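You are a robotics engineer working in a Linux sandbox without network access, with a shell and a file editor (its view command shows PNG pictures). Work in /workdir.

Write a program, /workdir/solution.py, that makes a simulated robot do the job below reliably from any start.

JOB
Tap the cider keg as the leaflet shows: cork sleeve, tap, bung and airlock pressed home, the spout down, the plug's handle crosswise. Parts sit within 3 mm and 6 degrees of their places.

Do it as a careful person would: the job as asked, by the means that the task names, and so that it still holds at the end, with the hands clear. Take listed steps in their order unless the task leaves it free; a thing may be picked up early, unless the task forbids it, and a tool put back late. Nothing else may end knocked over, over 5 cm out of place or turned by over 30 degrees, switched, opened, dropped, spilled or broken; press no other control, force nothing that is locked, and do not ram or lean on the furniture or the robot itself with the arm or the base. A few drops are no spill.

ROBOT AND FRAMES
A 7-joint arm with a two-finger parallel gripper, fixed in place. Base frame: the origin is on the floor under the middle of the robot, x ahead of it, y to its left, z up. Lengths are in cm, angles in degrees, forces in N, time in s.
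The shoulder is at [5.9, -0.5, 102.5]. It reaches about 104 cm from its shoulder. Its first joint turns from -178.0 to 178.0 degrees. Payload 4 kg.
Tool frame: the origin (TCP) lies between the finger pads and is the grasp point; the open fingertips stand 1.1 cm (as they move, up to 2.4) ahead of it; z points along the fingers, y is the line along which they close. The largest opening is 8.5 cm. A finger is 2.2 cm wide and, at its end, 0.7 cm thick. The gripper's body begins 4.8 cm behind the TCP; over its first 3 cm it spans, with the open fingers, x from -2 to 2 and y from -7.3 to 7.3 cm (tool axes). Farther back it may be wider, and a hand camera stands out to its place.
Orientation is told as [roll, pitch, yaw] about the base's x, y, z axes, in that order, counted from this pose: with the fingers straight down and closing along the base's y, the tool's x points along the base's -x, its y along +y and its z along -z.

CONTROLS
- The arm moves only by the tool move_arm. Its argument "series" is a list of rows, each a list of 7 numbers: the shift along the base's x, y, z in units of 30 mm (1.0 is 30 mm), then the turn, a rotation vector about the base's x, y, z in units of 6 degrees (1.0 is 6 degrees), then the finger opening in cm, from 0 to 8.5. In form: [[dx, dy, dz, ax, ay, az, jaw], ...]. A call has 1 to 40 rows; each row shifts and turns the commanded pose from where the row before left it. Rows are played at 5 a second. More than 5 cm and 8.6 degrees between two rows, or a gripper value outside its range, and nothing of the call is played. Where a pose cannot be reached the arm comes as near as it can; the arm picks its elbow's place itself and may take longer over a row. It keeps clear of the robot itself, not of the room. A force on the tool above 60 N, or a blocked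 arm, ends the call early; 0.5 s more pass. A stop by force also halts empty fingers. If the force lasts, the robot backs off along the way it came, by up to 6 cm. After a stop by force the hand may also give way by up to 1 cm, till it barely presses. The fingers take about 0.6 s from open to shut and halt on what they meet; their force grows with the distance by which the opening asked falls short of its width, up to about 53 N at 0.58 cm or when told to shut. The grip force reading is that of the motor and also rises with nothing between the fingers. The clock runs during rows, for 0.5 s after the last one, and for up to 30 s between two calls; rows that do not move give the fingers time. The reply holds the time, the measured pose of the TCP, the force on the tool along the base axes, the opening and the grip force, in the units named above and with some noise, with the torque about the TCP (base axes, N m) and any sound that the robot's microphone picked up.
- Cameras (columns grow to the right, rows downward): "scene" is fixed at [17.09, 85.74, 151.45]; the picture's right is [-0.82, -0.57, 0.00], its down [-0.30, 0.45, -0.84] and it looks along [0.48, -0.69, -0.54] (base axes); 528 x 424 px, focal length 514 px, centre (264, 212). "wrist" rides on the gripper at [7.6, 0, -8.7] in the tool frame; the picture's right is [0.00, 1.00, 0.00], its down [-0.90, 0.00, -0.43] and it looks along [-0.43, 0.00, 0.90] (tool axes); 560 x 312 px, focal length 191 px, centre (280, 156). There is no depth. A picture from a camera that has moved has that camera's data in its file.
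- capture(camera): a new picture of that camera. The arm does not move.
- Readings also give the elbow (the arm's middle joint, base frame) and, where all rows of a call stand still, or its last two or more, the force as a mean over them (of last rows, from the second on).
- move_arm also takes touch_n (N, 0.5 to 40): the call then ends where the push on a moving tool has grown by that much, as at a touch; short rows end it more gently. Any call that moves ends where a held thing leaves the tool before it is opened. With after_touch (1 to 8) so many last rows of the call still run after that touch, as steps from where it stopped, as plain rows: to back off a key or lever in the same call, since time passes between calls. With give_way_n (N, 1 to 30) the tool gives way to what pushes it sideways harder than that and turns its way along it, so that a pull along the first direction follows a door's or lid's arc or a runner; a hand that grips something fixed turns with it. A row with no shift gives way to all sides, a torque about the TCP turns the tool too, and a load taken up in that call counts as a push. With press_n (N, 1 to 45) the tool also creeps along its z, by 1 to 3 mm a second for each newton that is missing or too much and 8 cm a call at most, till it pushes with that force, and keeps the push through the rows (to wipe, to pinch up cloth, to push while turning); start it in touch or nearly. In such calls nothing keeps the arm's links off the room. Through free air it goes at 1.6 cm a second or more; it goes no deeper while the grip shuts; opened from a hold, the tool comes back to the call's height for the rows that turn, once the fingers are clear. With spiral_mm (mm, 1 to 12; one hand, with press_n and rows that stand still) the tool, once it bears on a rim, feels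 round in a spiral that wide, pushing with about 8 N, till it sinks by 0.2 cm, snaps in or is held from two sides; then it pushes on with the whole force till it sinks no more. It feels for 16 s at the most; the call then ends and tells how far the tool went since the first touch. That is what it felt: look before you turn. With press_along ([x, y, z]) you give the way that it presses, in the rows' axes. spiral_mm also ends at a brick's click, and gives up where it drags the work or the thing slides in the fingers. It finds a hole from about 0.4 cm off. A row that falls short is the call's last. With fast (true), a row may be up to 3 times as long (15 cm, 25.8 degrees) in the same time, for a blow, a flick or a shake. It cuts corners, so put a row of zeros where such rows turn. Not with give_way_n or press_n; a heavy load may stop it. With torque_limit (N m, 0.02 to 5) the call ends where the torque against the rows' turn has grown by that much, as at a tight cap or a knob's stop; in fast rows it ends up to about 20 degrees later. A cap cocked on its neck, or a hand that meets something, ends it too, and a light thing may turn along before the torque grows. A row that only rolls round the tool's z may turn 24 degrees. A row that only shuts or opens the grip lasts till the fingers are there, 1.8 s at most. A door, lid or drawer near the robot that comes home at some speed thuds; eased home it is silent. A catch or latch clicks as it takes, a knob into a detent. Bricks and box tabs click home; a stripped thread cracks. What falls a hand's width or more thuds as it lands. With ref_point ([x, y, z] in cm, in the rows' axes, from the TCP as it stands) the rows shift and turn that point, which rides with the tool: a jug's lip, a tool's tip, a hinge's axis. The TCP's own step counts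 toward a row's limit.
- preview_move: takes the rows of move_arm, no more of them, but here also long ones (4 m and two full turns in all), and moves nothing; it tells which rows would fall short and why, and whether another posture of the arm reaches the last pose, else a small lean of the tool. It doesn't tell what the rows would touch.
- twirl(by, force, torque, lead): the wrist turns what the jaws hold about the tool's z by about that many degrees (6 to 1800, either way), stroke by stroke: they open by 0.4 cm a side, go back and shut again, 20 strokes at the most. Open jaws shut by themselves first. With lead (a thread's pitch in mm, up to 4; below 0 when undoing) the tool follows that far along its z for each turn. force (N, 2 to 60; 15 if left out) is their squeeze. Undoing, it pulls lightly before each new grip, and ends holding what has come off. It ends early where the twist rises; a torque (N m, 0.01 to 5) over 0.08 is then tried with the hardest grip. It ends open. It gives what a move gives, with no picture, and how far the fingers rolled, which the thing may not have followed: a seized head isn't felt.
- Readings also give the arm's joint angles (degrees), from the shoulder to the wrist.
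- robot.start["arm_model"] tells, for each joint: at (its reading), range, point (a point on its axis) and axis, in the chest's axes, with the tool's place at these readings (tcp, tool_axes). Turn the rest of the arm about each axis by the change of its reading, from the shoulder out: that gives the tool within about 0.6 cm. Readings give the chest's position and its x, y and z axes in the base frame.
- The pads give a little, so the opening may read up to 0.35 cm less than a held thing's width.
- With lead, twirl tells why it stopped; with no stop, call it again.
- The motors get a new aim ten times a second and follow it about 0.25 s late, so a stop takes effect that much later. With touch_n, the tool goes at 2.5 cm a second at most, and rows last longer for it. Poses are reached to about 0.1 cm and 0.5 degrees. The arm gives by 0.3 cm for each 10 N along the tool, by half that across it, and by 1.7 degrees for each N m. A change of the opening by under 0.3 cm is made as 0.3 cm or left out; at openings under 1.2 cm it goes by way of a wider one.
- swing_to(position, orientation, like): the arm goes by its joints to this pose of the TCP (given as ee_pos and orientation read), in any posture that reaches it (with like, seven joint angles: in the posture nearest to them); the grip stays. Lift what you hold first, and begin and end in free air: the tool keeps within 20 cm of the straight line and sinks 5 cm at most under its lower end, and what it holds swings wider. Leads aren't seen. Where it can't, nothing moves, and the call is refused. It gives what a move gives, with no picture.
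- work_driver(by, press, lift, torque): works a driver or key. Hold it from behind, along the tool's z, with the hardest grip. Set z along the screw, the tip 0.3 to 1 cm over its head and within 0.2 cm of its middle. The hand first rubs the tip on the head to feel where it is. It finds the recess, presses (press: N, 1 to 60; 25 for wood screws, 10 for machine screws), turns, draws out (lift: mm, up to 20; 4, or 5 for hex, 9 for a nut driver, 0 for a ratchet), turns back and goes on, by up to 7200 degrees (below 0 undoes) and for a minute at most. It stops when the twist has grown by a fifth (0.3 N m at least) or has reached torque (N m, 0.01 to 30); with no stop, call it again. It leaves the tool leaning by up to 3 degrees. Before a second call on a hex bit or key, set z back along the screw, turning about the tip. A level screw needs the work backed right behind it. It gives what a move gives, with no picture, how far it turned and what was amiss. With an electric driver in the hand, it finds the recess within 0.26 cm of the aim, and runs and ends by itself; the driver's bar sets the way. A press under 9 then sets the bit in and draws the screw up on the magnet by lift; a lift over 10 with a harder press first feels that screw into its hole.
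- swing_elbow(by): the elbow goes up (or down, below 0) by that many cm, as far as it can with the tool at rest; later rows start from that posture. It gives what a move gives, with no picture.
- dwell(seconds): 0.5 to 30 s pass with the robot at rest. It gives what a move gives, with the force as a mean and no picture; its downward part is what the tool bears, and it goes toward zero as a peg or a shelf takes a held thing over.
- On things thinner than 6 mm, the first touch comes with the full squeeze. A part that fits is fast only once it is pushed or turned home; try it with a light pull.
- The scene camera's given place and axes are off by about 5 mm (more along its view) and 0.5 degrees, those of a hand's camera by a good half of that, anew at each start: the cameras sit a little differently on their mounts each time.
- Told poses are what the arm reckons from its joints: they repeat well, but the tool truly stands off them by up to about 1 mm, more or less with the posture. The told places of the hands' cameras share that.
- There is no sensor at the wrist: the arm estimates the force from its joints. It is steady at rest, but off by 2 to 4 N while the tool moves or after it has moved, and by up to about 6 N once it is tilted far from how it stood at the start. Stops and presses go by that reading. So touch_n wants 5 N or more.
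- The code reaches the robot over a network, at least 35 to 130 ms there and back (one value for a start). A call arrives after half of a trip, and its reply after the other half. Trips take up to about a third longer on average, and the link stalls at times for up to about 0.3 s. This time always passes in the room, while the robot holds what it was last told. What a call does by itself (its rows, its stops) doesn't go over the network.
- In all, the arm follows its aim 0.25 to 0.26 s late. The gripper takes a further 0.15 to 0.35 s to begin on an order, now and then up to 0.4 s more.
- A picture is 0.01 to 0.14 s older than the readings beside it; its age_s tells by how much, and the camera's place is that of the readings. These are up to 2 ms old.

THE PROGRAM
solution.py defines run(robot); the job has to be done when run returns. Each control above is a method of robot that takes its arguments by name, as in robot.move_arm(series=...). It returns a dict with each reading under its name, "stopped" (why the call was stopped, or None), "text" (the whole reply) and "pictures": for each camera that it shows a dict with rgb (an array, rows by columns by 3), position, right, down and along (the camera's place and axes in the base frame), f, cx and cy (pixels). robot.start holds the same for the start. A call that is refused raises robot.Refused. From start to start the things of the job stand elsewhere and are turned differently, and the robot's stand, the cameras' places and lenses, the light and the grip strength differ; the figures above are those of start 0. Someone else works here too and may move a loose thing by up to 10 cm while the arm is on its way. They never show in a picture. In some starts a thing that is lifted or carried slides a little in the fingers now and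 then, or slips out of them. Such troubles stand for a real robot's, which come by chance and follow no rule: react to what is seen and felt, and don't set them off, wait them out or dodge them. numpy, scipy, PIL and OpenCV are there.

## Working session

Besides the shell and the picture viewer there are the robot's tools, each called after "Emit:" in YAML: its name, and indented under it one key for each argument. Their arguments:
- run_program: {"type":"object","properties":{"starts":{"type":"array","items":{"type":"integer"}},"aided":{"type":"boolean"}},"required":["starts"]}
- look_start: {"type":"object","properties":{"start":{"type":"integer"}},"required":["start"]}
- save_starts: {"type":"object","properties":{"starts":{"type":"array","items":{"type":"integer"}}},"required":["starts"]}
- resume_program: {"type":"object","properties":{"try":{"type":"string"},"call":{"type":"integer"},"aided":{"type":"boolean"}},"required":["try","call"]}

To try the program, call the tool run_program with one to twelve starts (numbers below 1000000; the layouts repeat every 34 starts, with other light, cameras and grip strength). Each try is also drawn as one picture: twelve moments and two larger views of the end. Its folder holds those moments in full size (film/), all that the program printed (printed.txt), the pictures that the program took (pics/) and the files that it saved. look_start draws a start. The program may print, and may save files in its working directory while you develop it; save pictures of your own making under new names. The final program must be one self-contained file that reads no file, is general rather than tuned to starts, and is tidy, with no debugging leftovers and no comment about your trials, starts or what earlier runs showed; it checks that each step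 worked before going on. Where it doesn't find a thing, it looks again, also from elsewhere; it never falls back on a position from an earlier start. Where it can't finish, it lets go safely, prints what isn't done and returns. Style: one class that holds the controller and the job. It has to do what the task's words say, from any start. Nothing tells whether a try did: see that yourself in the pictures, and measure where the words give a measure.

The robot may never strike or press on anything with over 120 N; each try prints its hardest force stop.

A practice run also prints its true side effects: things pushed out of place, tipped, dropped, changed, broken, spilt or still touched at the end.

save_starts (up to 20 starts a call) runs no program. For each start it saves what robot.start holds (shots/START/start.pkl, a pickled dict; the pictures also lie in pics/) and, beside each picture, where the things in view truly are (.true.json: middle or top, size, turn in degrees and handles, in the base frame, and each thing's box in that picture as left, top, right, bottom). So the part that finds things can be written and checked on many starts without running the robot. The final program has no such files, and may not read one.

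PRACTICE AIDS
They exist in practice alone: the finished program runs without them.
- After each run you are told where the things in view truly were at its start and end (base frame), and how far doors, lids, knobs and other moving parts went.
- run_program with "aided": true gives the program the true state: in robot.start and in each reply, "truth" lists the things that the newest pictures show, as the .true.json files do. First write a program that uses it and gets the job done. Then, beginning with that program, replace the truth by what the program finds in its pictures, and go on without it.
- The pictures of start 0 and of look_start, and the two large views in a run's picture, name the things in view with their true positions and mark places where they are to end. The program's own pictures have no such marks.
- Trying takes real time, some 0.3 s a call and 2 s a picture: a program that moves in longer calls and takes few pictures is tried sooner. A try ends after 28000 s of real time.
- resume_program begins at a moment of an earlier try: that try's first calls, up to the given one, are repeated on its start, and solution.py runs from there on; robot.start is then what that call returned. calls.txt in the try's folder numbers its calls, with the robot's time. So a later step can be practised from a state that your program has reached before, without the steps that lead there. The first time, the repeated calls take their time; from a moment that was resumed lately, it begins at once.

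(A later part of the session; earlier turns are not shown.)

View /workdir/runs/043_start237/film.png

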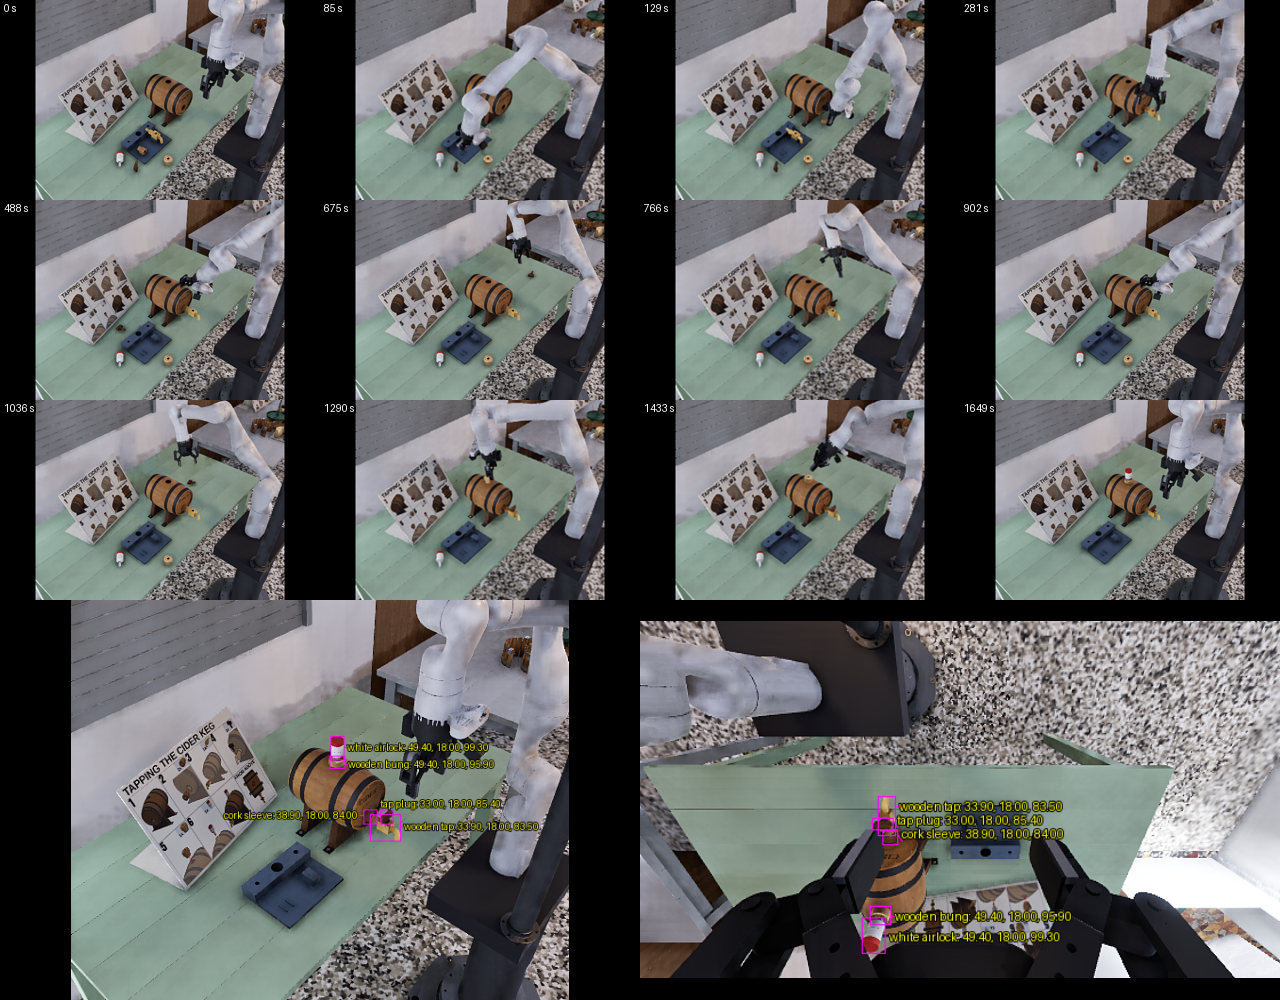

